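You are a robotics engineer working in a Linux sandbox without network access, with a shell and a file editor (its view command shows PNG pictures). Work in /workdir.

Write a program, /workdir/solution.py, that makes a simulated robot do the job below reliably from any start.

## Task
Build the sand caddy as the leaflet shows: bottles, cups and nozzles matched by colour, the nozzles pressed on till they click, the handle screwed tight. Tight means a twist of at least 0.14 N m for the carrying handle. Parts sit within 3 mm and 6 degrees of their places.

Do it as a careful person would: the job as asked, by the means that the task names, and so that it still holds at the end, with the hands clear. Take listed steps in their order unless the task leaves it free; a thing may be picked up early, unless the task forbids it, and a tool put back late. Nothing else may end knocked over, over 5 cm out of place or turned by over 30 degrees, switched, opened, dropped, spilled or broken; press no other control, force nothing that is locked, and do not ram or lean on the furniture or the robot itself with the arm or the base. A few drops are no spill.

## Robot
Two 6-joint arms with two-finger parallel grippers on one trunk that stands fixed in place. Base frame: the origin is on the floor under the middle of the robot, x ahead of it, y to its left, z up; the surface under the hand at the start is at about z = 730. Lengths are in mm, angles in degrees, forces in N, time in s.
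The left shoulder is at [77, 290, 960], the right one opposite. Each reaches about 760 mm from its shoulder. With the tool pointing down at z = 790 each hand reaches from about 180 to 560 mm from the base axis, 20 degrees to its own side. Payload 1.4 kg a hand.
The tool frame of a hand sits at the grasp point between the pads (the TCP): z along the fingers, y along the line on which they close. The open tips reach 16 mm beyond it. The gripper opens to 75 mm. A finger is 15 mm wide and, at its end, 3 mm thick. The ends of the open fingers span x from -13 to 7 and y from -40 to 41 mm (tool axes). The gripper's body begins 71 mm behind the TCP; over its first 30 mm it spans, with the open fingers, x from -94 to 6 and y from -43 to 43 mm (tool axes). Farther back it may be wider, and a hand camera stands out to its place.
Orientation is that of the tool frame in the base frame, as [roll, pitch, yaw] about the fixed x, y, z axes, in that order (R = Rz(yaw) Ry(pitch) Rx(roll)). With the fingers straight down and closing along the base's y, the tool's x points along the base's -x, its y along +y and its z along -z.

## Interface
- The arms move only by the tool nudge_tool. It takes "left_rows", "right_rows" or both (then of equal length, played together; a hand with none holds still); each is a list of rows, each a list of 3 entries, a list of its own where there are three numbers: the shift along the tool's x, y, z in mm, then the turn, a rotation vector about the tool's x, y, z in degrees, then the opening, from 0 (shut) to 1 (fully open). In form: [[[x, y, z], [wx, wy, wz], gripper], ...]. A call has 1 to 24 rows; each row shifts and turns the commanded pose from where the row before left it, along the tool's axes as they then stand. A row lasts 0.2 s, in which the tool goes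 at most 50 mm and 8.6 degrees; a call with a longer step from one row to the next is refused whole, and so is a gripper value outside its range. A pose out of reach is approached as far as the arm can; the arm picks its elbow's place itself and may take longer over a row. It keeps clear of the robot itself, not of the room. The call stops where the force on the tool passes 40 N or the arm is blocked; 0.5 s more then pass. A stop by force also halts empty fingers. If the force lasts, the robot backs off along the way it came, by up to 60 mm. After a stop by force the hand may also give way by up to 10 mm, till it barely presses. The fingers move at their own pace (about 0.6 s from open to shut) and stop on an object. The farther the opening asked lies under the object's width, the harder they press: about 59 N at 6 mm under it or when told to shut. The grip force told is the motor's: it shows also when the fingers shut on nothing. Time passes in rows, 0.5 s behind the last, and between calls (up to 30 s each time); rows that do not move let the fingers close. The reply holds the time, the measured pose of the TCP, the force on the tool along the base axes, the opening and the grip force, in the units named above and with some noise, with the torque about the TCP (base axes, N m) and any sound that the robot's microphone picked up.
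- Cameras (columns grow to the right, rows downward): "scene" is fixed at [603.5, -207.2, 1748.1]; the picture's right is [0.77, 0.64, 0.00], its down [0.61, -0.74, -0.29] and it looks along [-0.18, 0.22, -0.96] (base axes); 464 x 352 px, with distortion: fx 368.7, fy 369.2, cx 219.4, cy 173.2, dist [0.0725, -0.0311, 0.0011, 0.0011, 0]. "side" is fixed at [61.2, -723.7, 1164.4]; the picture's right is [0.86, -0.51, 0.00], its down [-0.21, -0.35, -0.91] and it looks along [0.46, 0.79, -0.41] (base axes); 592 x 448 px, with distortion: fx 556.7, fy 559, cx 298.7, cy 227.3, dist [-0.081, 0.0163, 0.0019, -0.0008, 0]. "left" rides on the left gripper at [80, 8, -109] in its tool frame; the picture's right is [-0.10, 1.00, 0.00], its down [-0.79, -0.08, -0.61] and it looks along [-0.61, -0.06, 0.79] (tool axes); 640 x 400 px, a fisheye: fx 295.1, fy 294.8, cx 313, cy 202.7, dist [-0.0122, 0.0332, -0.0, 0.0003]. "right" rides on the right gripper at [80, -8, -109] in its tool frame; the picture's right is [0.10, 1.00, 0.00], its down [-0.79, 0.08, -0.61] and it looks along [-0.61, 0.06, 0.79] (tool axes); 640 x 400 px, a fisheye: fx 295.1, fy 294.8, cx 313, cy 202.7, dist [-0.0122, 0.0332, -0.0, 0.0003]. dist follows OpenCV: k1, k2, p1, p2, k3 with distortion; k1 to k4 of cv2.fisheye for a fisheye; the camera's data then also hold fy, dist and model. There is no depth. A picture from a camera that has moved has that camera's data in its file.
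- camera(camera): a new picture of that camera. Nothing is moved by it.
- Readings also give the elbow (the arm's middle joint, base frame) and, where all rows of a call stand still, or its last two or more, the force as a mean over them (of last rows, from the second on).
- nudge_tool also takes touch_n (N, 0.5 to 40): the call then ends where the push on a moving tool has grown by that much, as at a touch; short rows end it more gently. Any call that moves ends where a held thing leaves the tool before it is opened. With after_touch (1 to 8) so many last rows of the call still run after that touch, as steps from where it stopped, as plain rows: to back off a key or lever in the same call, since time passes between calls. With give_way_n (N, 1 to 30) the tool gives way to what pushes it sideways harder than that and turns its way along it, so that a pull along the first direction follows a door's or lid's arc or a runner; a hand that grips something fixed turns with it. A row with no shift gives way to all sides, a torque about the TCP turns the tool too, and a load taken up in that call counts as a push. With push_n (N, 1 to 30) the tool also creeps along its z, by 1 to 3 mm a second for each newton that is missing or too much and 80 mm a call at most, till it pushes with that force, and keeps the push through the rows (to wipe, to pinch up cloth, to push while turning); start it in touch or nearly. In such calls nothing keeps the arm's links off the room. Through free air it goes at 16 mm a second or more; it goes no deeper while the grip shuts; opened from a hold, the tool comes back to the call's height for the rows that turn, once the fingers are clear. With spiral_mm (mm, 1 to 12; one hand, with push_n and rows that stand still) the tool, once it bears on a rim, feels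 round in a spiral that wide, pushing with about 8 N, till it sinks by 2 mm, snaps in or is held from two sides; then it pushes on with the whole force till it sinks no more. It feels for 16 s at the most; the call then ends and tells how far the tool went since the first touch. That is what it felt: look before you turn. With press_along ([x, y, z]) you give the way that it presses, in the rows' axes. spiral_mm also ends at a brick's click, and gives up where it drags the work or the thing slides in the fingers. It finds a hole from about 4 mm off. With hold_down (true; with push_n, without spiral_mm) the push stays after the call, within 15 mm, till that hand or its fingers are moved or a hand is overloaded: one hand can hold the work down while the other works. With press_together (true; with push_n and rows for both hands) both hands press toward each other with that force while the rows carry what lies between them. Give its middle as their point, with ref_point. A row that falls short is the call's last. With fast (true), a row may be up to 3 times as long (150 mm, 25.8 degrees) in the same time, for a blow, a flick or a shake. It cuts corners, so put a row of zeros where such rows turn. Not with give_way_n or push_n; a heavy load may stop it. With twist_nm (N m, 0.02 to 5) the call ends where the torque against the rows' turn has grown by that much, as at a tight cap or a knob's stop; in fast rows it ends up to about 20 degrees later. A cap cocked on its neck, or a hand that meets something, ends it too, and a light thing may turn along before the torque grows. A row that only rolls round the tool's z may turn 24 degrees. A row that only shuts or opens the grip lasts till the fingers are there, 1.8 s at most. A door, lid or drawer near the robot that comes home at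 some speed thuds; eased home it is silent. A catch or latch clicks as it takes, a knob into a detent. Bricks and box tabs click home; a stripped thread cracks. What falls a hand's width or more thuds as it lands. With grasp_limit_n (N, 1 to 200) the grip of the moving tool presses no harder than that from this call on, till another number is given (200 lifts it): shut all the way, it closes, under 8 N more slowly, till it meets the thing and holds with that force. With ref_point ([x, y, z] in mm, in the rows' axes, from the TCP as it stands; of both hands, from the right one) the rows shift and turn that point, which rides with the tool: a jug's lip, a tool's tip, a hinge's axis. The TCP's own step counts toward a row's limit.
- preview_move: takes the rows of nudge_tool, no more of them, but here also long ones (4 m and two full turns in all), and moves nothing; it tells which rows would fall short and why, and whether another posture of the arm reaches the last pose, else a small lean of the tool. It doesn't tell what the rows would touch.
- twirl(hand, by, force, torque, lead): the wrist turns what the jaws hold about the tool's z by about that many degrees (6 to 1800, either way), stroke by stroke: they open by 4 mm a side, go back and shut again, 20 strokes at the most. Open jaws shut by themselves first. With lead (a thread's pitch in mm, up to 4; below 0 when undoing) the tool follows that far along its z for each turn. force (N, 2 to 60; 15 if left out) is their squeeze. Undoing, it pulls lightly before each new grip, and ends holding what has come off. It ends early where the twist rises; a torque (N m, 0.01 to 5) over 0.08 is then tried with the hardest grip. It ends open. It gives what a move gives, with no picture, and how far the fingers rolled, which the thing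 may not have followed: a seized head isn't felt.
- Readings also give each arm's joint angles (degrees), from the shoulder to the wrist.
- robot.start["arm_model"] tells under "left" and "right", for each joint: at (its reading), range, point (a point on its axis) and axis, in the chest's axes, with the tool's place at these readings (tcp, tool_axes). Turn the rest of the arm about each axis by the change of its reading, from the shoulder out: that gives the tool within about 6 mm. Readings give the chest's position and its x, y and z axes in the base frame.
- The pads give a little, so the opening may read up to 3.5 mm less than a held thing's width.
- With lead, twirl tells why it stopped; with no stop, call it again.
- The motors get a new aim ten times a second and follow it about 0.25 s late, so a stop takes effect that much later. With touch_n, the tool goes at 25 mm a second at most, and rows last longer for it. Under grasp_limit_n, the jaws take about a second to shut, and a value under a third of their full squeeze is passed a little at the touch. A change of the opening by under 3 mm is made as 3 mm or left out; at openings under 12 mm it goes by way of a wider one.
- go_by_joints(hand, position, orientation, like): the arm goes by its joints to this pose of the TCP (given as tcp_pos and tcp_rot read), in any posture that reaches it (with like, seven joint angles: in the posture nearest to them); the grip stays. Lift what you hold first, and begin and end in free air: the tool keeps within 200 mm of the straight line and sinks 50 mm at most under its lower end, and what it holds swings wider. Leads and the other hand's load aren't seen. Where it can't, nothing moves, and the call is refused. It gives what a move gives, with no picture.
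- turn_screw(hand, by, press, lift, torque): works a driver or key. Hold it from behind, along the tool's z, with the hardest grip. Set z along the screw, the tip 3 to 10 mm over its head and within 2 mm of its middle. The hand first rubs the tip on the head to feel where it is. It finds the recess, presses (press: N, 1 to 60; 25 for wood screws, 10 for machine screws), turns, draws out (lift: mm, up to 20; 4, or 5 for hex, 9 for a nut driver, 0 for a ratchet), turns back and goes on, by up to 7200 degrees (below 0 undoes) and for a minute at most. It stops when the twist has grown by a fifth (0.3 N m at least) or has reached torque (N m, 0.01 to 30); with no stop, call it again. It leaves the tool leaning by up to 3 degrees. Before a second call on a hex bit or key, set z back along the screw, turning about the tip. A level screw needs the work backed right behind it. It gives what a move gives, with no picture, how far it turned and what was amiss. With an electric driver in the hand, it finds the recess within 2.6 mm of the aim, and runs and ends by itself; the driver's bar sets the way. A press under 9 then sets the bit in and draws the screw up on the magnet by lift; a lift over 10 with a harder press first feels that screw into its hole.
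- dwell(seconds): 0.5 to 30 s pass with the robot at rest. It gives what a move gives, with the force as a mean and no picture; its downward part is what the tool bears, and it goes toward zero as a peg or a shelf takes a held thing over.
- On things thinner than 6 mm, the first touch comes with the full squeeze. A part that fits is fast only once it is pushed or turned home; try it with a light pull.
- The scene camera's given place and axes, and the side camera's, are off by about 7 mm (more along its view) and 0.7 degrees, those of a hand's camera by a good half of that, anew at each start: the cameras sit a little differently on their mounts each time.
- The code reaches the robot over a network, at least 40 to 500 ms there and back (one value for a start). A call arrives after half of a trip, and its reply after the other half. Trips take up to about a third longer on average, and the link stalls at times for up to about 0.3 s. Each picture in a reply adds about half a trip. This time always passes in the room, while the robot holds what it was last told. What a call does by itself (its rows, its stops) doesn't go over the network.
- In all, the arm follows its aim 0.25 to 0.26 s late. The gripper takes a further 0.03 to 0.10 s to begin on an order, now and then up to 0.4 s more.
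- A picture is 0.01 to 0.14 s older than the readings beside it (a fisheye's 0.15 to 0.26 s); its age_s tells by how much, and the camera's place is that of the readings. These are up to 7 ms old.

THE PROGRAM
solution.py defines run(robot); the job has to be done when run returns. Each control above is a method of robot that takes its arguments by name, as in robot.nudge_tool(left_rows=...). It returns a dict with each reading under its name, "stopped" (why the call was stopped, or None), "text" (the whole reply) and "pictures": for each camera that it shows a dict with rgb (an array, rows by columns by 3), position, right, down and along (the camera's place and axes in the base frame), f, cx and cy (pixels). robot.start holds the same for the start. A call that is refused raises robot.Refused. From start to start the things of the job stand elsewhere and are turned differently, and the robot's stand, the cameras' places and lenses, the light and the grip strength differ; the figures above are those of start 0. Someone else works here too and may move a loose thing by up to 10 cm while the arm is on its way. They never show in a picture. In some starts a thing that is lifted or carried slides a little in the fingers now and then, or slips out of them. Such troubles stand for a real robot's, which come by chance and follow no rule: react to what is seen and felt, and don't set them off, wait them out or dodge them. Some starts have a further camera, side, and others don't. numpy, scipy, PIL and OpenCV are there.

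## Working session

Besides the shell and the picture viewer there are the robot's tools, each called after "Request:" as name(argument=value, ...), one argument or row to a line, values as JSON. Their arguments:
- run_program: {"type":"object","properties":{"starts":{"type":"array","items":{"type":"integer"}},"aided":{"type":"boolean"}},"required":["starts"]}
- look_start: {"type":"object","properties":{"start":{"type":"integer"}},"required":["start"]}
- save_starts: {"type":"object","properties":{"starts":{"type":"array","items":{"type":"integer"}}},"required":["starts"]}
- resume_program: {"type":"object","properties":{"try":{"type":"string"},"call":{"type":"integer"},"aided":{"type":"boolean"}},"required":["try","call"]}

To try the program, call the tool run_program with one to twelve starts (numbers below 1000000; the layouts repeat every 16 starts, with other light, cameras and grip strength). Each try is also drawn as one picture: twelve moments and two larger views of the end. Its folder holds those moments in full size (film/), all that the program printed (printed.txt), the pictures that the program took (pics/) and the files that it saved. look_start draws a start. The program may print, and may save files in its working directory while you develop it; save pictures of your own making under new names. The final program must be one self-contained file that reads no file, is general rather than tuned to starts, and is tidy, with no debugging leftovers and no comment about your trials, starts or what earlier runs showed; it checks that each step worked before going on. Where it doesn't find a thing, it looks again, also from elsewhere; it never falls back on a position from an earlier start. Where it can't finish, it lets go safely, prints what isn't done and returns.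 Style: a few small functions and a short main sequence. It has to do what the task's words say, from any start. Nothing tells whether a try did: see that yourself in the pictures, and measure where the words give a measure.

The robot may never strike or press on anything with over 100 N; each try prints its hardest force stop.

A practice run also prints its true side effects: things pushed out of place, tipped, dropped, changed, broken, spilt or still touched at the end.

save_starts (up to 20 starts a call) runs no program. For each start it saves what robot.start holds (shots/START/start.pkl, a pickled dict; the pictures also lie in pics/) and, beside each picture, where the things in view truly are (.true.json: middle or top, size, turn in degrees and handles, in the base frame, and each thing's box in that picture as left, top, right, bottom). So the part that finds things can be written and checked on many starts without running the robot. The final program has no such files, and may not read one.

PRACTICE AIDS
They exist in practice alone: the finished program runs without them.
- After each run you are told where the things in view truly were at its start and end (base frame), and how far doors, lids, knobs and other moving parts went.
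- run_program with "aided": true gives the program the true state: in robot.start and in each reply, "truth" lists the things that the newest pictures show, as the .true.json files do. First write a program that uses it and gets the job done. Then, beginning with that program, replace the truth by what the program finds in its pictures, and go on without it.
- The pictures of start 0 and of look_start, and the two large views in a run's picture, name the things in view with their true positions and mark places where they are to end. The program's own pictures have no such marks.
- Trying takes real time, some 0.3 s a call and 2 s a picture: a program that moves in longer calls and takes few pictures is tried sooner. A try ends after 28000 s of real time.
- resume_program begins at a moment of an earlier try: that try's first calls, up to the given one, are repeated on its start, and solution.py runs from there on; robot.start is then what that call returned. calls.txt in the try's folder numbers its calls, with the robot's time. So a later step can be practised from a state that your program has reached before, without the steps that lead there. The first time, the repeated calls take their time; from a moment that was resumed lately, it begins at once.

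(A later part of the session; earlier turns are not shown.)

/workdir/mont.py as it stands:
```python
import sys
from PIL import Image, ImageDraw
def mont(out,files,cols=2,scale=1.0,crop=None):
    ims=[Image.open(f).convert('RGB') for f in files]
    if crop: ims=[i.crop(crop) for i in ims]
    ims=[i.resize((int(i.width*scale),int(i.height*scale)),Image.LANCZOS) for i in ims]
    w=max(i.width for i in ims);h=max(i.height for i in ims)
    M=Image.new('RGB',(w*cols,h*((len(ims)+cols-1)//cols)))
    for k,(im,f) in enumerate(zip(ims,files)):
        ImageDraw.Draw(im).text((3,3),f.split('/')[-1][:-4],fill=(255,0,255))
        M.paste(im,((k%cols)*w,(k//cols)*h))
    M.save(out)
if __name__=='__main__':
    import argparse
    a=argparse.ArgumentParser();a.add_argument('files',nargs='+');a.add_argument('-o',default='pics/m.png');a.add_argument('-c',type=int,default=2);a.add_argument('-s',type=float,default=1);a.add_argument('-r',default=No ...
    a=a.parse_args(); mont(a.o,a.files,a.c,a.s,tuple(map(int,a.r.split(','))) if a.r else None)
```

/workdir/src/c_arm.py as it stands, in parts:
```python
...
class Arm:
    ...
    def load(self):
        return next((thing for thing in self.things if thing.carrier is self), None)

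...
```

Request:
run_program(
  starts=[7,10,12,13,14,15],
  aided=true,
)

```text
start 7: the program crashed; ended at 294 s after 192 calls; force stops 0; side effects: none; picture: runs/029_start7/film.png
truly, at the start (base frame, mm): caddy foot middle [453.0, -96.0, 747.0], turned 148.0 degrees; red sand bottle middle [503.0, 127.0, 772.0], turned -140.0 degrees; yellow sand bottle middle [503.0, 315.0, 772.0], turned -65.0 degrees; green sand bottle middle [505.0, 221.0, 772.0], turned -90.0 degrees; blue sand bottle middle [278.0, 258.0, 768.0], turned 77.0 degrees; purple sand bottle middle [419.0, 175.0, 772.0], turned -65.0 degrees; red nozzle middle [486.0, -372.0, 749.0], turned -94.0 degrees; yellow nozzle middle [394.0, -453.0, 749.0], turned -94.0 degrees; green nozzle middle [408.0, -284.0, 749.0], turned -94.0 degrees; blue nozzle middle [403.0, -367.0, 749.0], turned -94.0 degrees; purple nozzle middle [490.0, -288.0, 749.0], turned -94.0 degrees; carrying handle middle [480.0, -467.0, 812.0], turned -94.0 degrees; bottle tray middle [463.0, 221.0, 737.0], turned -90.0 degrees; nozzle tray middle [446.0, -375.0, 738.0], turned -94.0 degrees; caddy leaflet middle [690.0, -44.0, 863.0], turned -91.0 degrees
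truly, at the end (base frame, mm): caddy foot middle [313.0, -44.0, 747.0], turned 148.0 degrees; red sand bottle middle [503.0, 127.0, 772.0], turned -140.0 degrees; yellow sand bottle middle [503.0, 315.0, 772.0], turned -65.0 degrees; green sand bottle middle [430.0, 232.0, 751.0], turned -116.0 degrees; blue sand bottle middle [278.0, 258.0, 768.0], turned 77.0 degrees; purple sand bottle middle [415.0, 179.0, 772.0], turned -65.0 degrees; red nozzle middle [486.0, -372.0, 749.0], turned -94.0 degrees; yellow nozzle middle [380.0, -393.0, 749.0], turned -83.0 degrees; green nozzle middle [417.0, -150.0, 745.0], turned -88.0 degrees; blue nozzle middle [402.0, -367.0, 749.0], turned -94.0 degrees; purple nozzle middle [490.0, -288.0, 749.0], turned -94.0 degrees; carrying handle middle [391.0, -280.0, 749.0], turned 30.0 degrees; nozzle tray middle [446.0, -375.0, 738.0], turned -94.0 degrees; bottle tray middle [463.0, 221.0, 737.0], turned -90.0 degrees
Traceback (most recent call last):
  File "/workdir/exp12.py", line 37, in run
    point=(x,np.sign(looker.base[1])*y); core.travel(looker,view(looker,point,225,5,-looker.bearing(point)),TABLE+225); looker.picture()
                                         ~~~~~~~~~~~^^^^^^^^^^^^^^^^^^^^^^^^^^^^^^^^^^^^^^^^^^^^^^^^^^^^^^^^^^^^^^^^^^
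  File "/workdir/core.py", line 871, in travel
    cross_over(arm, goal, floor)
    ~~~~~~~~~~^^^^^^^^^^^^^^^^^^
  File "/workdir/core.py", line 859, in cross_over
    raise Failure(f"the {arm.side} hand was stopped on its way")
core.Failure: the left hand was stopped on its way

start 10: the program ran to its end; ended at 293 s after 201 calls; force stops 0; side effects: none; picture: runs/029_start10/film.png
truly, at the start (base frame, mm): caddy foot middle [482.0, 63.0, 747.0], turned -88.0 degrees; red sand bottle middle [502.0, 217.0, 772.0], turned -141.0 degrees; yellow sand bottle middle [505.0, 404.0, 772.0], turned -66.0 degrees; green sand bottle middle [505.0, 310.0, 772.0], turned -91.0 degrees; blue sand bottle middle [223.0, 341.0, 768.0], turned 93.0 degrees; purple sand bottle middle [418.0, 266.0, 772.0], turned -66.0 degrees; red nozzle middle [500.0, -277.0, 749.0], turned -94.0 degrees; yellow nozzle middle [408.0, -358.0, 749.0], turned -94.0 degrees; green nozzle middle [420.0, -188.0, 749.0], turned -94.0 degrees; blue nozzle middle [416.0, -272.0, 749.0], turned -94.0 degrees; purple nozzle middle [503.0, -192.0, 749.0], turned -94.0 degrees; carrying handle middle [494.0, -371.0, 812.0], turned -94.0 degrees; nozzle tray middle [460.0, -279.0, 738.0], turned -94.0 degrees; bottle tray middle [463.0, 311.0, 737.0], turned -91.0 degrees; batik mat middle [681.0, -292.0, 754.0], its own corners [[761.0, -251.0, 731.0], [679.0, -390.0, 733.0], [738.0, -340.0, 754.0], [622.0, -224.0, 731.0]], 22% lying open; caddy leaflet middle [730.0, 31.0, 863.0], turned -91.0 degrees
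truly, at the end (base frame, mm): caddy foot middle [314.0, 34.0, 747.0], turned -85.0 degrees; red sand bottle middle [412.0, 218.0, 751.0], turned -133.0 degrees; yellow sand bottle middle [506.0, 405.0, 772.0], turned -66.0 degrees; green sand bottle middle [505.0, 310.0, 772.0], turned -91.0 degrees; blue sand bottle middle [223.0, 341.0, 768.0], turned 93.0 degrees; purple sand bottle middle [470.0, 396.0, 751.0], turned 40.0 degrees; red nozzle middle [443.0, -207.0, 749.0], turned -90.0 degrees; yellow nozzle middle [408.0, -358.0, 749.0], turned -94.0 degrees; green nozzle middle [420.0, -188.0, 749.0], turned -94.0 degrees; blue nozzle middle [416.0, -272.0, 749.0], turned -94.0 degrees; purple nozzle middle [498.0, -193.0, 749.0], turned -93.0 degrees; carrying handle middle [464.0, -314.0, 812.0], turned -85.0 degrees; nozzle tray middle [460.0, -279.0, 738.0], turned -94.0 degrees; bottle tray middle [463.0, 311.0, 737.0], turned -91.0 degrees; batik mat middle [681.0, -292.0, 754.0], its own corners [[761.0, -251.0, 731.0], [679.0, -390.0, 733.0], [738.0, -340.0, 754.0], [622.0, -224.0, 731.0]], 22% lying open

start 12: the program ran to its end; ended at 290 s after 189 calls; force stops 0; side effects: none; picture: runs/029_start12/film.png
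truly, at the start (base frame, mm): caddy foot middle [465.0, 28.0, 747.0], turned -9.0 degrees; red sand bottle middle [503.0, 234.0, 772.0], turned -141.0 degrees; yellow sand bottle middle [507.0, 422.0, 772.0], turned -66.0 degrees; green sand bottle middle [507.0, 328.0, 772.0], turned -91.0 degrees; blue sand bottle middle [418.0, 366.0, 772.0], turned -143.0 degrees; purple sand bottle middle [420.0, 283.0, 772.0], turned -66.0 degrees; red nozzle middle [495.0, -277.0, 749.0], turned -92.0 degrees; yellow nozzle middle [406.0, -361.0, 749.0], turned -92.0 degrees; green nozzle middle [413.0, -191.0, 749.0], turned -92.0 degrees; blue nozzle middle [411.0, -275.0, 749.0], turned -92.0 degrees; purple nozzle middle [496.0, -192.0, 749.0], turned -92.0 degrees; carrying handle middle [492.0, -372.0, 812.0], turned -92.0 degrees; nozzle tray middle [455.0, -281.0, 738.0], turned -92.0 degrees; bottle tray middle [465.0, 329.0, 737.0], turned -91.0 degrees; caddy leaflet middle [680.0, 50.0, 863.0], turned -89.0 degrees; batik mat middle [681.0, -292.0, 754.0], its own corners [[761.0, -251.0, 731.0], [679.0, -390.0, 733.0], [738.0, -340.0, 754.0], [622.0, -224.0, 731.0]], 22% lying open
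truly, at the end (base frame, mm): caddy foot middle [315.0, 16.0, 747.0], turned -11.0 degrees; red sand bottle middle [503.0, 234.0, 772.0], turned -141.0 degrees; yellow sand bottle middle [419.0, 324.0, 751.0], turned -73.0 degrees; green sand bottle middle [507.0, 328.0, 772.0], turned -91.0 degrees; blue sand bottle middle [418.0, 366.0, 772.0], turned -143.0 degrees; purple sand bottle middle [416.0, 284.0, 772.0], turned -66.0 degrees; red nozzle middle [523.0, -227.0, 749.0], turned -81.0 degrees; yellow nozzle middle [406.0, -361.0, 749.0], turned -92.0 degrees; green nozzle middle [413.0, -191.0, 749.0], turned -92.0 degrees; blue nozzle middle [258.0, -144.0, 743.0], turned -162.0 degrees; purple nozzle middle [496.0, -192.0, 749.0], turned -92.0 degrees; carrying handle middle [465.0, -317.0, 812.0], turned -83.0 degrees; nozzle tray middle [455.0, -281.0, 738.0], turned -92.0 degrees; bottle tray middle [465.0, 329.0, 737.0], turned -91.0 degrees; batik mat middle [681.0, -292.0, 754.0], its own corners [[761.0, -251.0, 731.0], [679.0, -390.0, 733.0], [738.0, -340.0, 754.0], [622.0, -224.0, 731.0]], 22% lying open

start 13: the program crashed; ended at 322 s after 184 calls; force stops 0; side effects: none; picture: runs/029_start13/film.png
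truly, at the start (base frame, mm): caddy foot middle [446.0, -69.0, 747.0], turned 55.0 degrees; red sand bottle middle [501.0, 116.0, 772.0], turned -140.0 degrees; yellow sand bottle middle [500.0, 304.0, 772.0], turned -65.0 degrees; green sand bottle middle [503.0, 210.0, 772.0], turned -90.0 degrees; blue sand bottle middle [352.0, 256.0, 768.0], turned 27.0 degrees; purple sand bottle middle [417.0, 164.0, 772.0], turned -65.0 degrees; red nozzle middle [487.0, -366.0, 749.0], turned -88.0 degrees; yellow nozzle middle [404.0, -455.0, 749.0], turned -88.0 degrees; green nozzle middle [399.0, -286.0, 749.0], turned -88.0 degrees; blue nozzle middle [403.0, -369.0, 749.0], turned -88.0 degrees; purple nozzle middle [482.0, -281.0, 749.0], turned -88.0 degrees; carrying handle middle [490.0, -461.0, 812.0], turned -88.0 degrees; bottle tray middle [461.0, 210.0, 737.0], turned -90.0 degrees; nozzle tray middle [447.0, -372.0, 738.0], turned -88.0 degrees
truly, at the end (base frame, mm): caddy foot middle [316.0, -30.0, 747.0], turned 60.0 degrees; red sand bottle middle [501.0, 115.0, 772.0], turned -140.0 degrees; yellow sand bottle middle [417.0, 262.0, 751.0], turned -88.0 degrees; green sand bottle middle [503.0, 210.0, 772.0], turned -90.0 degrees; blue sand bottle middle [352.0, 256.0, 768.0], turned 27.0 degrees; purple sand bottle middle [440.0, 173.0, 751.0], turned 103.0 degrees; red nozzle middle [487.0, -366.0, 749.0], turned -88.0 degrees; yellow nozzle middle [404.0, -455.0, 749.0], turned -88.0 degrees; green nozzle middle [364.0, -184.0, 745.0], turned -69.0 degrees; blue nozzle middle [256.0, -246.0, 743.0], turned -65.0 degrees; purple nozzle middle [482.0, -281.0, 749.0], turned -88.0 degrees; carrying handle middle [352.0, -364.0, 751.0], turned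 -82.0 degrees; nozzle tray middle [447.0, -372.0, 738.0], turned -88.0 degrees; bottle tray middle [461.0, 210.0, 737.0], turned -90.0 degrees; batik mat middle [680.0, -392.0, 754.0], its own corners [[761.0, -351.0, 731.0], [679.0, -490.0, 733.0], [738.0, -440.0, 754.0], [622.0, -324.0, 731.0]], 22% lying open
Traceback (most recent call last):
  File "/workdir/exp12.py", line 37, in run
    point=(x,np.sign(looker.base[1])*y); core.travel(looker,view(looker,point,225,5,-looker.bearing(point)),TABLE+225); looker.picture()
                                         ~~~~~~~~~~~^^^^^^^^^^^^^^^^^^^^^^^^^^^^^^^^^^^^^^^^^^^^^^^^^^^^^^^^^^^^^^^^^^
  File "/workdir/core.py", line 871, in travel
    cross_over(arm, goal, floor)
    ~~~~~~~~~~^^^^^^^^^^^^^^^^^^
  File "/workdir/core.py", line 859, in cross_over
    raise Failure(f"the {arm.side} hand was stopped on its way")
core.Failure: the left hand was stopped on its way

start 14: the program ran to its end; ended at 327 s after 204 calls; force stops 0; side effects: none; picture: runs/029_start14/film.png
truly, at the start (base frame, mm): caddy foot middle [449.0, -41.0, 747.0], turned 151.0 degrees; red sand bottle middle [503.0, 157.0, 772.0], turned -140.0 degrees; yellow sand bottle middle [505.0, 345.0, 772.0], turned -65.0 degrees; green sand bottle middle [506.0, 251.0, 772.0], turned -90.0 degrees; blue sand bottle middle [227.0, 301.0, 768.0], turned -118.0 degrees; purple sand bottle middle [420.0, 206.0, 772.0], turned -65.0 degrees; red nozzle middle [489.0, -320.0, 749.0], turned -88.0 degrees; yellow nozzle middle [406.0, -410.0, 749.0], turned -88.0 degrees; green nozzle middle [401.0, -240.0, 749.0], turned -88.0 degrees; blue nozzle middle [405.0, -324.0, 749.0], turned -88.0 degrees; purple nozzle middle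 [483.0, -235.0, 749.0], turned -88.0 degrees; carrying handle middle [492.0, -415.0, 812.0], turned -88.0 degrees; nozzle tray middle [449.0, -327.0, 738.0], turned -88.0 degrees; bottle tray middle [464.0, 252.0, 737.0], turned -90.0 degrees; batik mat middle [680.0, -342.0, 754.0], its own corners [[761.0, -301.0, 731.0], [679.0, -440.0, 733.0], [738.0, -390.0, 754.0], [622.0, -274.0, 731.0]], 22% lying open; caddy leaflet middle [695.0, -20.0, 863.0], turned -88.0 degrees
truly, at the end (base frame, mm): caddy foot middle [320.0, -30.0, 747.0], turned 154.0 degrees; red sand bottle middle [503.0, 157.0, 772.0], turned -140.0 degrees; yellow sand bottle middle [423.0, 258.0, 751.0], turned -66.0 degrees; green sand bottle middle [506.0, 251.0, 772.0], turned -90.0 degrees; blue sand bottle middle [227.0, 301.0, 768.0], turned -118.0 degrees; purple sand bottle middle [416.0, 206.0, 772.0], turned -66.0 degrees; red nozzle middle [487.0, -321.0, 749.0], turned -88.0 degrees; yellow nozzle middle [406.0, -410.0, 749.0], turned -88.0 degrees; green nozzle middle [400.0, -240.0, 749.0], turned -88.0 degrees; blue nozzle middle [405.0, -324.0, 749.0], turned -88.0 degrees; purple nozzle middle [483.0, -235.0, 749.0], turned -88.0 degrees; carrying handle middle [452.0, -334.0, 812.0], turned -75.0 degrees; nozzle tray middle [449.0, -327.0, 738.0], turned -88.0 degrees; bottle tray middle [464.0, 252.0, 737.0], turned -90.0 degrees; batik mat middle [680.0, -342.0, 754.0], its own corners [[761.0, -301.0, 731.0], [679.0, -440.0, 733.0], [738.0, -390.0, 754.0], [622.0, -274.0, 731.0]], 22% lying open

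start 15: the program ran to its end; ended at 295 s after 196 calls; force stops 0; side effects: none; picture: runs/029_start15/film.png
truly, at the start (base frame, mm): caddy foot middle [458.0, 30.0, 747.0], turned -95.0 degrees; red sand bottle middle [503.0, 227.0, 772.0], turned -140.0 degrees; yellow sand bottle middle [503.0, 415.0, 772.0], turned -65.0 degrees; green sand bottle middle [505.0, 321.0, 772.0], turned -90.0 degrees; blue sand bottle middle [285.0, 365.0, 768.0], turned 141.0 degrees; purple sand bottle middle [419.0, 275.0, 772.0], turned -65.0 degrees; red nozzle middle [483.0, -258.0, 749.0], turned -98.0 degrees; yellow nozzle middle [385.0, -332.0, 749.0], turned -98.0 degrees; green nozzle middle [410.0, -164.0, 749.0], turned -98.0 degrees; blue nozzle middle [399.0, -247.0, 749.0], turned -98.0 degrees; purple nozzle middle [492.0, -173.0, 749.0], turned -98.0 degrees; carrying handle middle [469.0, -352.0, 812.0], turned -98.0 degrees; nozzle tray middle [442.0, -257.0, 738.0], turned -98.0 degrees; bottle tray middle [463.0, 321.0, 737.0], turned -90.0 degrees; caddy leaflet middle [731.0, 48.0, 863.0], turned -100.0 degrees
truly, at the end (base frame, mm): caddy foot middle [321.0, 21.0, 747.0], turned -93.0 degrees; red sand bottle middle [412.0, 225.0, 751.0], turned -139.0 degrees; yellow sand bottle middle [503.0, 415.0, 772.0], turned -65.0 degrees; green sand bottle middle [505.0, 321.0, 772.0], turned -90.0 degrees; blue sand bottle middle [285.0, 365.0, 768.0], turned 141.0 degrees; purple sand bottle middle [407.0, 325.0, 751.0], turned 14.0 degrees; red nozzle middle [483.0, -258.0, 749.0], turned -98.0 degrees; yellow nozzle middle [385.0, -332.0, 749.0], turned -98.0 degrees; green nozzle middle [408.0, -164.0, 749.0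], turned -98.0 degrees; blue nozzle middle [398.0, -251.0, 749.0], turned -97.0 degrees; purple nozzle middle [447.0, -193.0, 749.0], turned -126.0 degrees; carrying handle middle [365.0, -234.0, 752.0], turned -55.0 degrees; bottle tray middle [463.0, 321.0, 737.0], turned -90.0 degrees; nozzle tray middle [442.0, -257.0, 738.0], turned -98.0 degrees; teal t-shirt middle [701.0, 395.0, 762.0], its own corners (two of the hem, then the upper outer ends) [[622.0, 390.0, 731.0], [694.0, 399.0, 731.0], [750.0, 297.0, 731.0], [646.0, 472.0, 731.0]], the middle of its top edge [785.0, 373.0, 735.0], 20% lying open
```

```bash
cd /workdir && for s in 7 13; do echo == $s; grep -v "glide call" runs/029_start$s/dev.txt | cut -c1-260 | tail -60; done
```

```text
== 7
   fit 27 call 85 purple bottle:0.00 moved [-1.02 -1.15 -0.04] pass [-0.04  0.07 -0.02] 0.1s
   best of 2 (lean 0) 28 call 85 purple bottle:0.16 moved [-0.35 -2.79  0.17] pass [0.   0.   0.01] 0.1s
   fit 29 call 85 green bottle:0.66 moved [-0.99 -1.22 -0.02] pass [-0.04  0.08 -0.01] 0.1s
   fit 30 call 85 yellow bottle:0.75 moved [ 1.51 -0.68  0.01] pass [0.06 0.04 0.  ] 0.1s
   fit 31 call 85 red bottle:0.73 moved [-1.45 -0.15 -0.02] pass [-0.06  0.01 -0.01] 0.1s
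   best of 1 (lean 0) 32 call 88 blue bottle:0.66 moved [ 8.35  8.04 -0.29] pass [ 0.01 -0.01 -0.01] 0.1s
   fit 33 call 88 purple bottle:0.61 moved [-0.93 -1.46 -0.11] pass [-0.04  0.09 -0.07] 0.1s
SAVED surveyed call 88 t 131.2
PICK_UP purple bottle call 88 left est (array([415.9 , 163.93, 771.12]), 0) true ([419.0, 175.0, 772.0], -65.0, 0, [734.0, 811.0])
   fit 34 call 92 purple bottle:0.66 moved [-0.63  1.52  0.11] pass [-0.03 -0.07  0.08] 0.1s
   fit 35 call 92 green bottle:0.67 moved [-0.16  0.82 -0.07] pass [-0.03 -0.04 -0.04] 0.1s
   fit 36 call 92 yellow bottle:0.76 moved [0.39 0.21 0.02] pass [ 0.01 -0.02  0.01] 0.1s
   fit 37 call 92 red bottle:0.72 moved [ 0.71  0.14 -0.22] pass [-0.   -0.02 -0.14] 0.1s
GRIP purple bottle call 92 left est (array([415.27, 165.44, 771.23]), 0) true ([419.0, 175.0, 772.0], -65.0, 0, [734.0, 811.0])
   grip -> True call 97 est (array([415.82, 166.86, 771.23]), 0) true ([420.0, 177.0, 773.0], -65.0, 1, [734.0, 812.0]) tool -21 12
   pick_up -> True call 98 est (array([415.04, 167.02, 796.41]), 1) true ([419.0, 178.0, 798.0], -65.0, 1, [759.0, 836.0]) tool -21 12
DROPPED purple bottle ([415.0, 179.0, 772.0], -65.0, 0, [734.0, 811.0])
PICK_UP green bottle call 103 left est (array([499.63, 213.43, 771.46]), 0) true ([505.0, 221.0, 772.0], -90.0, 0, [734.0, 811.0])
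   fit 38 call 107 green bottle:0.62 moved [-0.11 -0.17  0.07] pass [0.01 0.01 0.04] 0.1s
   fit 39 call 107 yellow bottle:0.67 moved [-0.09 -0.69  0.04] pass [0.01 0.04 0.02] 0.1s
   fit 40 call 107 red bottle:0.78 moved [-0.17  0.25  0.11] pass [ 0.01 -0.01  0.07] 0.1s
GRIP green bottle call 107 left est (array([499.52, 213.27, 771.53]), 0) true ([505.0, 221.0, 772.0], -90.0, 0, [734.0, 811.0])
   grip -> True call 111 est (array([499.4 , 212.67, 771.53]), 0) true ([506.0, 220.0, 773.0], -90.0, 0, [734.0, 811.0]) tool -11 12
   pick_up -> True call 112 est (array([497.22, 212.3 , 793.91]), 1) true ([504.0, 220.0, 793.0], -90.0, 1, [755.0, 832.0]) tool -11 12
DROPPED green bottle ([430.0, 232.0, 751.0], -116.0, 90, [729.0, 773.0])
PICK_UP green nozzle call 117 right est (array([ 418.85, -299.58,  749.08]), 0) true ([408.0, -284.0, 749.0], -94.0, 0, [734.0, 765.0])
   fit 41 call 122 green nozzle:1.00 moved [-0.66 -0.3  -0.25] pass [-0.06  0.02 -0.15] 0.1s
   fit 42 call 122 purple nozzle:1.00 moved [ 0.08 -0.13 -0.1 ] pass [-0.01  0.01 -0.07] 0.1s
   fit 43 call 122 blue nozzle:0.99 moved [-0.08 -0.31 -0.06] pass [-0.01  0.02 -0.04] 0.1s
   fit 44 call 122 yellow nozzle:1.00 moved [ 0.07 -0.79 -0.03] pass [-0.    0.05 -0.02] 0.1s
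   fit 45 call 122 red nozzle:1.00 moved [ 0.34 -0.38 -0.04] pass [ 0.01  0.02 -0.03] 0.1s
   fit 46 call 122 handle:0.99 moved [ 1.13 -0.78  0.26] pass [0.08 0.05 0.15] 0.1s
GRIP green nozzle call 122 right est (array([ 418.19, -299.88,  748.83]), 0) true ([408.0, -284.0, 749.0], -94.0, 0, [734.0, 765.0])
   grip -> True call 127 est (array([ 418.19, -299.07,  748.83]), 0) true ([408.0, -284.0, 750.0], -94.0, 0, [735.0, 766.0]) tool 0 12
   pick_up -> True call 128 est (array([ 417.61, -299.  ,  773.37]), 0) true ([407.0, -284.0, 775.0], -94.0, 0, [759.0, 790.0]) tool 0 12
   !! 130 nudge_tool None ['heard: thud']
DROPPED green nozzle ([357.0, -215.0, 745.0], -79.0, 0, [730.0, 761.0])
PICK_UP yellow nozzle call 133 right est (array([ 410.67, -470.04,  747.9 ]), 0) true ([394.0, -453.0, 749.0], -94.0, 0, [734.0, 765.0])
   fit 47 call 137 yellow nozzle:1.00 moved [0.19 0.03 0.09] pass [ 0.03 -0.01  0.05] 0.1s
   fit 48 call 137 purple nozzle:1.00 moved [ 0.24  0.24 -0.01] pass [ 0.   -0.02 -0.01] 0.1s
   fit 49 call 137 blue nozzle:1.00 moved [-0.05  0.05  0.08] pass [ 0.02 -0.    0.05] 0.1s
   fit 50 call 137 red nozzle:1.00 moved [ 0.33  0.31 -0.01] pass [ 0.   -0.03 -0.01] 0.1s
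   fit 51 call 137 handle:0.61 moved [1.84 0.34 0.21] pass [ 0.12 -0.07  0.09] 0.1s
GRIP yellow nozzle call 137 right est (array([ 410.85, -470.02,  747.98]), 0) true ([394.0, -453.0, 749.0], -94.0, 0, [734.0, 765.0])
   grip -> True call 141 est (array([ 411.31, -469.07,  747.99]), 0) true ([396.0, -453.0, 751.0], -94.0, 1, [735.0, 767.0]) tool -26 30
   pick_up -> True call 142 est (array([ 412.52, -469.07,  774.28]), 0) true ([397.0, -453.0, 776.0], -94.0, 1, [761.0, 792.0]) tool -26 31
   !! 144 nudge_tool None ['heard: thud']
DROPPED yellow nozzle ([380.0, -393.0, 749.0], -83.0, 0, [734.0, 765.0])
PICK_UP handle call 147 right est (array([ 499.67, -483.09,  811.43]), 0) true ([480.0, -467.0, 812.0], -94.0, 0, [734.0, 891.0])
   fit 52 call 151 handle:0.77 moved [-1.83  0.99 -0.15] pass [-0.1  -0.01 -0.08] 0.1s
   fit 53 call 151 purple nozzle:1.00 moved [ 0.71 -0.34  0.01] pass [0.03 0.   0.  ] 0.1s
   fit 54 call 151 red nozzle:1.00 moved [ 0.14 -0.15  0.  ] pass [0.01 0.01 0.  ] 0.1s
GRIP handle call 151 right est (array([ 497.84, -482.1 ,  811.28]), 0) true ([480.0, -467.0, 812.0], -94.0, 0, [734.0, 891.0])
   grip -> True call 153 est (array([ 497.4 , -483.14,  811.28]), 0) true ([479.0, -468.0, 813.0], -94.0, 1, [734.0, 891.0]) tool -23 12
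   pick_up -> True call 154 est (array([ 494.32, -482.26,  828.8 ]), 1) true ([476.0, -467.0, 830.0], -94.0, 1, [751.0, 909.0]) tool -23 11
   !! 156 nudge_tool None ['heard: thud']
   !! 157 dwell None ['heard: thud']
DROPPED handle ([391.0, -280.0, 749.0], 30.0, 86, [722.0, 776.0])
SAVED dropped call 159 t 235.8
   !! 191 nudge_tool stopped in row 17 (left hand): the arm was blocked (forearm on something outside); the commanded pose is now the measured one ['the left forearm leant on something, up to 12 N', 'stopped in row 17 (left hand): the arm was blocked (forearm 
== 13
   best of 2 (lean 0) 17 call 76 yellow nozzle:0.94 moved [ 0.55 -1.6  -0.65] pass [-0.    0.   -0.03] 0.1s
   best of 2 (lean 0) 18 call 76 red nozzle:1.00 moved [ 0.99 -0.58 -0.45] pass [-0.    0.   -0.02] 0.1s
   best of 3 (lean 0) 19 call 76 handle:0.98 moved [ 5.37 -5.33 -1.58] pass [ 0.    0.01 -0.06] 0.1s
   best of 3 (lean 0) 20 call 80 purple bottle:0.70 moved [  1.28 -12.26  -0.23] pass [ 0.    0.02 -0.01] 0.1s
   best of 2 (lean 0) 21 call 80 green bottle:0.78 moved [ 7.75 -8.71  0.55] pass [0.01 0.02 0.02] 0.1s
   best of 3 (lean 0) 22 call 80 yellow bottle:0.60 moved [17.41 -1.77  1.09] pass [0.02 0.   0.04] 0.1s
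   best of 3 (lean 0) 23 call 80 red bottle:0.79 moved [-3.84  7.65 -0.68] pass [-0.01 -0.01 -0.03] 0.1s
   best of 1 (lean 0) 24 call 83 blue bottle:0.60 moved [ 8.94 -2.15 -0.78] pass [ 0.01  0.   -0.03] 0.1s
SAVED surveyed call 83 t 138.6
PICK_UP yellow bottle call 83 left est (array([504.87, 295.79, 772.59]), 0) true ([500.0, 304.0, 772.0], -65.0, 0, [734.0, 811.0])
   fit 25 call 87 yellow bottle:0.68 moved [-0.36 -0.12 -0.24] pass [-0.05  0.01 -0.15] 0.1s
   fit 26 call 87 purple bottle:0.81 moved [-0.79  0.45 -0.08] pass [-0.04 -0.03 -0.04] 0.1s
   fit 27 call 87 green bottle:0.86 moved [-0.52 -0.21 -0.27] pass [-0.06  0.01 -0.17] 0.1s
   fit 28 call 87 red bottle:0.80 moved [ 0.93 -0.08 -0.18] pass [ 0.01  0.   -0.12] 0.1s
GRIP yellow bottle call 87 left est (array([504.51, 295.67, 772.35]), 0) true ([500.0, 304.0, 772.0], -65.0, 0, [734.0, 811.0])
   grip -> True call 89 est (array([504.49, 294.22, 772.35]), 0) true ([501.0, 304.0, 773.0], -65.0, 0, [734.0, 811.0]) tool -1 12
   pick_up -> True call 90 est (array([502.35, 294.11, 793.61]), 1) true ([498.0, 304.0, 792.0], -65.0, 1, [753.0, 831.0]) tool -1 11
DROPPED yellow bottle ([417.0, 262.0, 751.0], -88.0, 90, [729.0, 772.0])
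PICK_UP purple bottle call 95 left est (array([421.84, 157.  , 771.19]), 0) true ([417.0, 164.0, 772.0], -65.0, 0, [734.0, 811.0])
   fit 29 call 99 purple bottle:0.70 moved [-0.02 -2.69 -0.02] pass [ 0.04  0.16 -0.02] 0.1s
   fit 30 call 99 green bottle:0.73 moved [ 0.32 -2.54 -0.21] pass [ 0.02  0.14 -0.14] 0.1s
   fit 31 call 99 red bottle:0.76 moved [ 0.45 -2.35  0.06] pass [0.06 0.13 0.03] 0.1s
GRIP purple bottle call 99 left est (array([421.82, 154.31, 771.17]), 0) true ([417.0, 164.0, 772.0], -65.0, 0, [734.0, 811.0])
   grip -> True call 103 est (array([421.68, 153.94, 771.17]), 0) true ([417.0, 164.0, 773.0], -65.0, 1, [734.0, 811.0]) tool -21 12
   pick_up -> True call 104 est (array([420.97, 154.11, 792.86]), 0) true ([416.0, 165.0, 794.0], -65.0, 1, [755.0, 833.0]) tool -21 12
   !! 106 nudge_tool None ['heard: thud']
DROPPED purple bottle ([440.0, 173.0, 751.0], 103.0, 90, [729.0, 773.0])
PICK_UP green nozzle call 109 right est (array([ 401.29, -301.83,  749.3 ]), 0) true ([399.0, -286.0, 749.0], -88.0, 0, [734.0, 765.0])
   fit 32 call 114 green nozzle:1.00 moved [-0.09  0.41 -0.19] pass [-0.03 -0.03 -0.12] 0.1s
   fit 33 call 114 purple nozzle:1.00 moved [ 0.54  0.52 -0.  ] pass [ 0.02 -0.03 -0.01] 0.1s
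   fit 34 call 114 blue nozzle:1.00 moved [0.38 0.31 0.01] pass [ 0.02 -0.02  0.  ] 0.1s
   fit 35 call 114 yellow nozzle:1.00 moved [ 0.75 -0.46  0.01] pass [ 0.03  0.03 -0.  ] 0.1s
   fit 36 call 114 red nozzle:1.00 moved [ 0.84  0.23 -0.03] pass [ 0.03 -0.01 -0.03] 0.1s
   fit 37 call 114 handle:0.86 moved [0.85 0.31 0.19] pass [ 0.06 -0.02  0.11] 0.1s
GRIP green nozzle call 114 right est (array([ 401.2 , -301.42,  749.11]), 0) true ([399.0, -286.0, 749.0], -88.0, 0, [734.0, 765.0])
   grip -> True call 117 est (array([ 401.2 , -302.25,  749.11]), 0) true ([400.0, -286.0, 750.0], -88.0, 0, [734.0, 765.0]) tool 0 12
   pick_up -> True call 118 est (array([ 401.1 , -302.3 ,  773.74]), 0) true ([400.0, -287.0, 774.0], -88.0, 0, [759.0, 790.0]) tool 0 12
   !! 120 nudge_tool None ['heard: thud']
DROPPED green nozzle ([364.0, -184.0, 745.0], -69.0, 0, [730.0, 761.0])
PICK_UP blue nozzle call 123 right est (array([ 405.35, -385.5 ,  748.26]), 0) true ([403.0, -369.0, 749.0], -88.0, 0, [734.0, 765.0])
   fit 38 call 127 blue nozzle:1.00 moved [-1.09 -0.86  0.02] pass [-0.01  0.08  0.01] 0.1s
   fit 39 call 127 purple nozzle:1.00 moved [-0.62 -0.69 -0.13] pass [-0.02  0.06 -0.08] 0.1s
   fit 40 call 127 yellow nozzle:1.00 moved [-0.7  -0.7  -0.04] pass [-0.01  0.06 -0.02] 0.1s
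GRIP blue nozzle call 127 right est (array([ 404.26, -386.36,  748.28]), 0) true ([403.0, -369.0, 749.0], -88.0, 0, [734.0, 765.0])
   grip -> True call 133 est (array([ 404.33, -386.26,  748.28]), 0) true ([403.0, -369.0, 749.0], -88.0, 0, [734.0, 765.0]) tool -34 12
   pick_up -> True call 134 est (array([ 403.6 , -386.03,  772.99]), 0) true ([402.0, -369.0, 774.0], -88.0, 0, [758.0, 789.0]) tool -34 12
   !! 136 nudge_tool None ['heard: thud']
DROPPED blue nozzle ([256.0, -246.0, 743.0], -65.0, 90, [725.0, 760.0])
PICK_UP handle call 139 right est (array([ 494.23, -479.02,  810.1 ]), 0) true ([490.0, -461.0, 812.0], -88.0, 0, [734.0, 891.0])
   fit 41 call 143 handle:0.87 moved [-0.58  0.24 -0.05] pass [-0.03 -0.   -0.03] 0.1s
   fit 42 call 143 purple nozzle:1.00 moved [ 0.7 -0.7  0. ] pass [ 0.04  0.02 -0.01] 0.1s
   fit 43 call 143 red nozzle:1.00 moved [-0.19 -0.82 -0.01] pass [ 0.    0.05 -0.  ] 0.1s
GRIP handle call 143 right est (array([ 493.64, -478.78,  810.05]), 0) true ([490.0, -461.0, 812.0], -88.0, 0, [734.0, 891.0])
   grip -> True call 145 est (array([ 493.24, -479.77,  810.05]), 0) true ([490.0, -461.0, 813.0], -88.0, 0, [734.0, 891.0]) tool -22 12
   pick_up -> True call 146 est (array([ 488.78, -478.06,  827.57]), 1) true ([485.0, -459.0, 830.0], -88.0, 1, [751.0, 909.0]) tool -23 11
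   !! 148 nudge_tool None ['heard: thud']
DROPPED handle ([352.0, -364.0, 751.0], -82.0, 93, [725.0, 777.0])
SAVED dropped call 151 t 255.4
   !! 183 nudge_tool stopped in row 22 (left hand): the arm was blocked (forearm on something outside); the commanded pose is now the measured one ['the left forearm leant on something, up to 35 N', 'hardest press of base, trunk or arm so far: 34 N', 'stopped 
   !! 184 go_by_joints None ['the left forearm leant on something, up to 4 N', 'hardest press of base, trunk or arm so far: 34 N']
```

```bash
cd /workdir && for s in 7 13; do echo == $s; tail -8 runs/029_start$s/dev.txt | cut -c1-600; tail -8 runs/029_start$s/calls.txt | cut -c1-300; done; ls runs/029_start7 runs/029_start7/film; grep -h '!!' runs/029_start1[0245]/dev.txt | cut -c1-250
```

```text
== 7
   glide call 175 t 265.0 to [ 441.55 -490.    955.  ] miss [-0.42  1.22  0.21] dq [-0.04 -0.14  0.18  0.04 -0.41  0.08] lead [ 0.46  0.95 -0.84  0.46  0.63  0.39] trim [-0. -0. -0.  0. -0.  0.]
   glide call 178 t 269.9 to [ 300.   -330.22  970.  ] miss [0.35 0.02 0.1 ] dq [ 0.05  0.1  -0.11  0.04  0.06  0.  ] lead [ 0.37 -0.9   0.76 -0.54  0.48  0.46] trim [-0. -0. -0.  0. -0.  0.]
   glide call 179 t 273.8 to [461.55 310.   955.  ] miss [-0.52 -0.32 -0.56] dq [ 0.01  0.28 -0.3   0.38 -0.02  0.17] lead [ 0.4  -0.51  0.95 -0.89  0.42  0.28] trim [ 0.  0. -0.  0. -0.  0.]
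   glide call 182 t 278.7 to [251.55 330.   955.  ] miss [0.47 1.7  0.01] dq [-0.12  0.27 -0.2   0.01  0.34 -0.16] lead [-0.3  -1.06  0.85 -0.51 -0.5  -0.31] trim [ 0.  0. -0.  0. -0.  0.]
   glide call 185 t 283.8 to [441.55 130.   955.  ] miss [ 1.27  1.07 -0.61] dq [-0.15  0.13 -0.08 -0.15  0.01 -0.4 ] lead [ 0.57  0.67 -0.57  0.65  0.47  0.86] trim [ 0.  0. -0.  0. -0.  0.]
   glide call 188 t 288.5 to [251.55 130.   955.  ] miss [-2.23 -0.33  0.51] dq [ 0.33 -0.36  0.22  0.17  0.03  0.34] lead [ 0.09 -0.44  0.43 -0.67  0.48  0.12] trim [ 0.  0. -0.  0. -0.  0.]
   !! 191 nudge_tool stopped in row 17 (left hand): the arm was blocked (forearm on something outside); the commanded pose is now the measured one ['the left forearm leant on something, up to 12 N', 'stopped in row 17 (left hand): the arm was blocked (forearm on something outside); the commanded pose is now the measured one']
   glide call 192 t 294.1 to [251.55 520.   955.  ] miss [ 34.59 -54.61   1.31] dq [11.46 -1.55  1.8   0.25  0.99 10.96] lead [-0.15 -0.03  0.04 -0.06  0.   -0.08] trim [ 0.  0. -0.  0. -0.  0.]
185 283.8 s nudge_tool
186 284.6 s nudge_tool
187 284.6 s camera
188 288.5 s nudge_tool
189 289.3 s nudge_tool
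190 289.4 s camera
191 293.3 s nudge_tool
192 294.1 s go_by_joints
== 13
   glide call 170 t 293.4 to [ 300.   -329.92  970.  ] miss [-0.57  0.25 -0.72] dq [ 0.12 -0.2   0.35 -0.24  0.15  0.16] lead [ 0.3  -0.6   0.3  -0.26  0.37  0.3 ] trim [ 0. -0. -0.  0. -0.  0.]
   glide call 171 t 297.5 to [461.55 310.   955.  ] miss [-0.88  1.57  0.1 ] dq [-0.26  0.01 -0.02  0.22 -0.13 -0.32] lead [ 0.68  0.05  0.67 -0.71  0.59  0.78] trim [ 0. -0. -0.  0.  0.  0.]
   glide call 174 t 302.9 to [251.55 330.   955.  ] miss [ 0.84  2.23 -0.24] dq [-0.24 -0.12  0.11 -0.41  0.42 -0.09] lead [-0.18 -0.68  0.54 -0.09 -0.34 -0.37] trim [ 0. -0. -0.  0.  0.  0.]
   glide call 177 t 308.7 to [441.55 130.   955.  ] miss [ 0.45  0.05 -0.35] dq [ 0.06  0.25 -0.32  0.18  0.18 -0.14] lead [ 0.36  0.55 -0.33  0.32  0.29  0.6 ] trim [ 0. -0. -0.  0.  0.  0.]
   glide call 180 t 313.9 to [251.55 130.   955.  ] miss [ 0.66 -0.88  1.36] dq [ 0.1   0.27 -0.57  0.37  0.08  0.12] lead [ 0.32 -1.07  1.21 -0.87  0.38  0.34] trim [ 0. -0. -0.  0.  0.  0.]
   !! 183 nudge_tool stopped in row 22 (left hand): the arm was blocked (forearm on something outside); the commanded pose is now the measured one ['the left forearm leant on something, up to 35 N', 'hardest press of base, trunk or arm so far: 34 N', 'stopped in row 22 (left hand): the arm was blocked (forearm on something outside); the commanded pose is now the measured one']
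   !! 184 go_by_joints None ['the left forearm leant on something, up to 4 N', 'hardest press of base, trunk or arm so far: 34 N']
   glide call 184 t 321.4 to [251.55 520.   955.  ] miss [ 39.94 -47.21   4.65] dq [12.36 -0.37 -0.45  1.85 -0.1   0.58] lead [-0.15  0.04 -0.04  0.01 -0.08 -0.08] trim [ 0. -0. -0.  0.  0.  0.]
177 308.7 s nudge_tool
178 309.7 s nudge_tool
179 310.0 s camera
180 313.9 s nudge_tool
181 314.9 s nudge_tool
182 315.2 s camera
183 320.5 s nudge_tool
184 321.4 s go_by_joints
runs/029_start7:
calls.txt
dev.txt
dropped.pkl
film
film.png
fit
obs
pics
printed.txt
solution.py
surveyed.pkl

runs/029_start7/film:
00_0s.png
01_26s.png
02_46s.png
03_62s.png
04_81s.png
05_104s.png
06_120s.png
07_146s.png
08_175s.png
09_206s.png
10_249s.png
11_294s.png
   !! 134 nudge_tool None ['heard: thud']
   !! 148 nudge_tool None ['heard: thud']
   !! 160 nudge_tool None ['heard: thud']
   !! 92 nudge_tool None ['heard: thud']
   !! 107 nudge_tool None ['heard: thud']
   !! 121 nudge_tool None ['heard: thud']
   !! 135 nudge_tool None ['heard: thud']
   !! 148 nudge_tool None ['heard: thud']
   !! 134 nudge_tool None ['heard: thud']
   !! 149 nudge_tool None ['heard: thud']
   !! 163 nudge_tool None ['heard: thud']
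   !! 124 nudge_tool None ['heard: thud']
   !! 155 nudge_tool None ['heard: thud']
```

View /workdir/runs/029_start7/film.png

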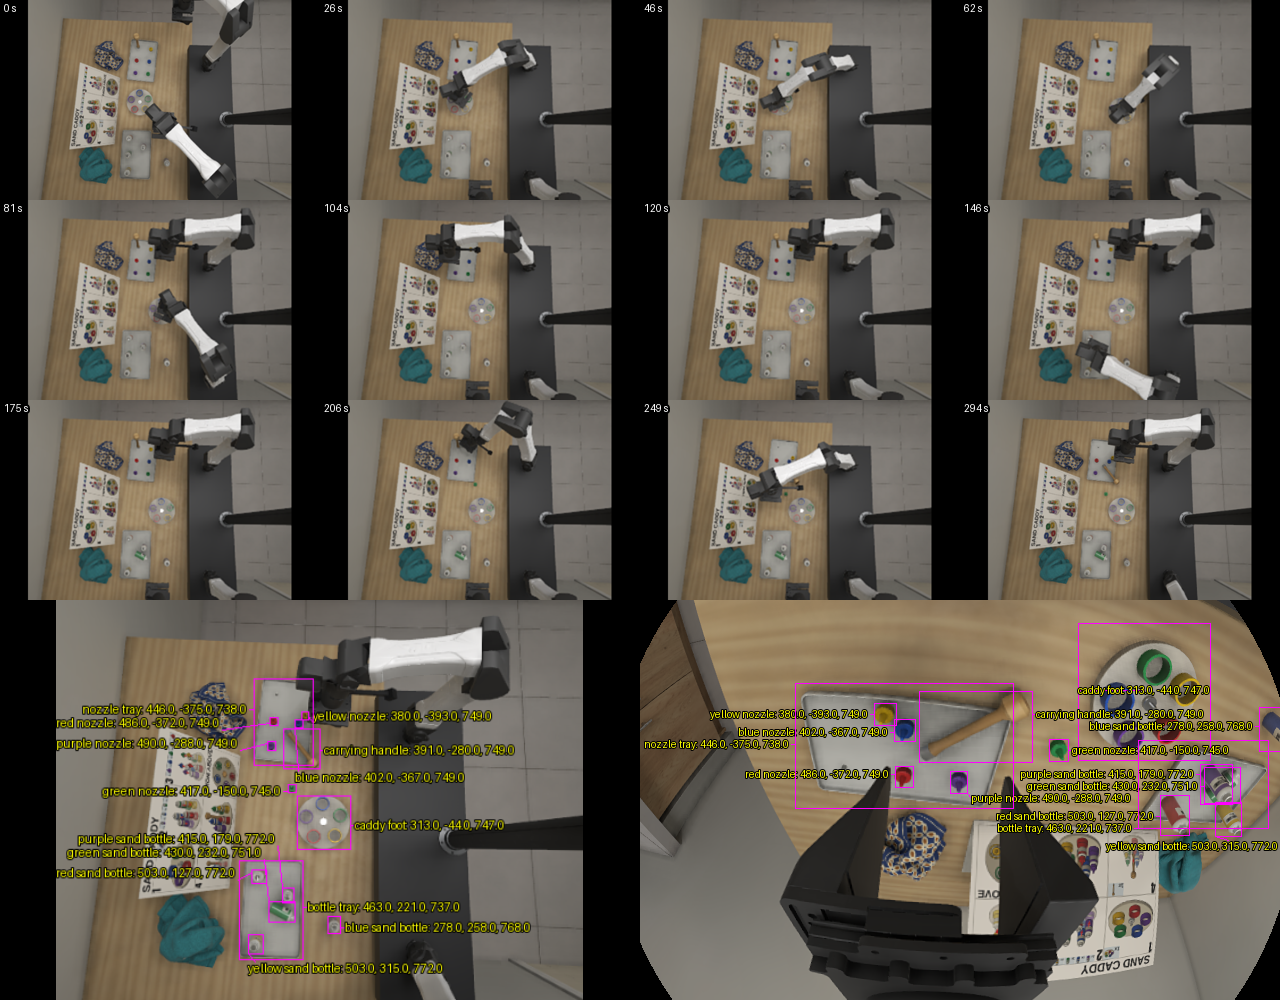

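```bash
cd /workdir && ls runs/029_start7/pics | head -8; ls runs/029_start7/pics | tail -3; ls shots/7/pics shots/13/pics; python3 mont.py runs/029_start7/film/11_294s.png runs/029_start13/film/11_*.png runs/029_start7/pics/000_left.* runs/029_start13/pics/000_left.* -c 2 -s 1 2>&1 | tail -1
```

```text
000_left.json
000_left.png
000_right.json
000_right.png
000_scene.json
000_scene.png
000_side.json
000_side.png
218_left.png
221_left.json
221_left.png
shots/13/pics:
000_left.json
000_left.png
000_left.true.json
000_right.json
000_right.png
000_right.true.json
000_scene.json
000_scene.png
000_scene.true.json
000_side.json
000_side.png
000_side.true.json

shots/7/pics:
000_left.json
000_left.png
000_left.true.json
000_right.json
000_right.png
000_right.true.json
000_scene.json
000_scene.png
000_scene.true.json
000_side.json
000_side.png
000_side.true.json
PIL.UnidentifiedImageError: cannot identify image file 'runs/029_start7/pics/000_left.json'
```

```bash
cd /workdir && python3 mont.py runs/029_start7/film/11_294s.png runs/029_start13/film/11_*.png runs/029_start7/pics/000_side.png runs/029_start13/pics/000_side.png runs/029_start7/pics/000_left.png runs/029_start13/pics/000_left.png -c 2 -s 1 2>&1 | tail -1; python3 - <<'E'
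import pickle,numpy as np
np.set_printoptions(precision=1,suppress=True)
for s in range(16):
    st=pickle.load(open(f'/workdir/shots/{s}/start.pkl','rb'))
    print(s,{k:np.array(v['position']) for k,v in st['pictures'].items() if k in('scene','side')})
E
```

```text
0 {'scene': array([ 603.5, -207.2, 1748.1]), 'side': array([  61.2, -723.7, 1164.4])}
1 {'scene': array([ 625.3,  107.6, 2137.4]), 'side': array([  12.9, -755.2, 1141.7])}
2 {'scene': array([ 541.1,   90.9, 1773.7]), 'side': array([  78.6, -658.6, 1072.6])}
3 {'scene': array([ 114.5,   62.1, 1794.9]), 'side': array([ 258.2, -624.6, 1608.3])}
4 {'scene': array([ 115.2,  196.2, 1807. ]), 'side': array([ 632.7, -508.3, 1678.6])}
5 {'scene': array([ 519.3,   53. , 2146.5]), 'side': array([  -14.2, -1039.9,  1518.3])}
6 {'scene': array([  23.5,    4.1, 1481.5]), 'side': array([ 819.1,  482.7, 1541.3])}
7 {'scene': array([ 373.6,   36. , 1821.1]), 'side': array([-116.5, -781. , 1261.4])}
8 {'scene': array([ 616.5,  152.5, 2118. ]), 'side': array([ 165.7, -795.7, 1103.3])}
9 {'scene': array([ 705.1,    0.4, 1734.2]), 'side': array([ 128.3,  408.7, 1634. ])}
10 {'scene': array([ 734.7,   63.9, 1734.5]), 'side': array([ 205.9, -822.5, 1104.8])}
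11 {'scene': array([ 188.6,   63.1, 1833.3]), 'side': array([ 809.3, -608. , 1526.9])}
12 {'scene': array([ 682. ,  -33.3, 2128.5]), 'side': array([ -69.7, -693.1, 1228.6])}
13 {'scene': array([ 523. ,  -39.4, 1787.2]), 'side': array([  34.9,  364.2, 1593. ])}
14 {'scene': array([ 601.8, -175.2, 2122.5]), 'side': array([  64.7, -844.8, 1066.9])}
15 {'scene': array([ 691.8,    3.3, 1746.5]), 'side': array([-416.3, -616. , 2164.2])}
```

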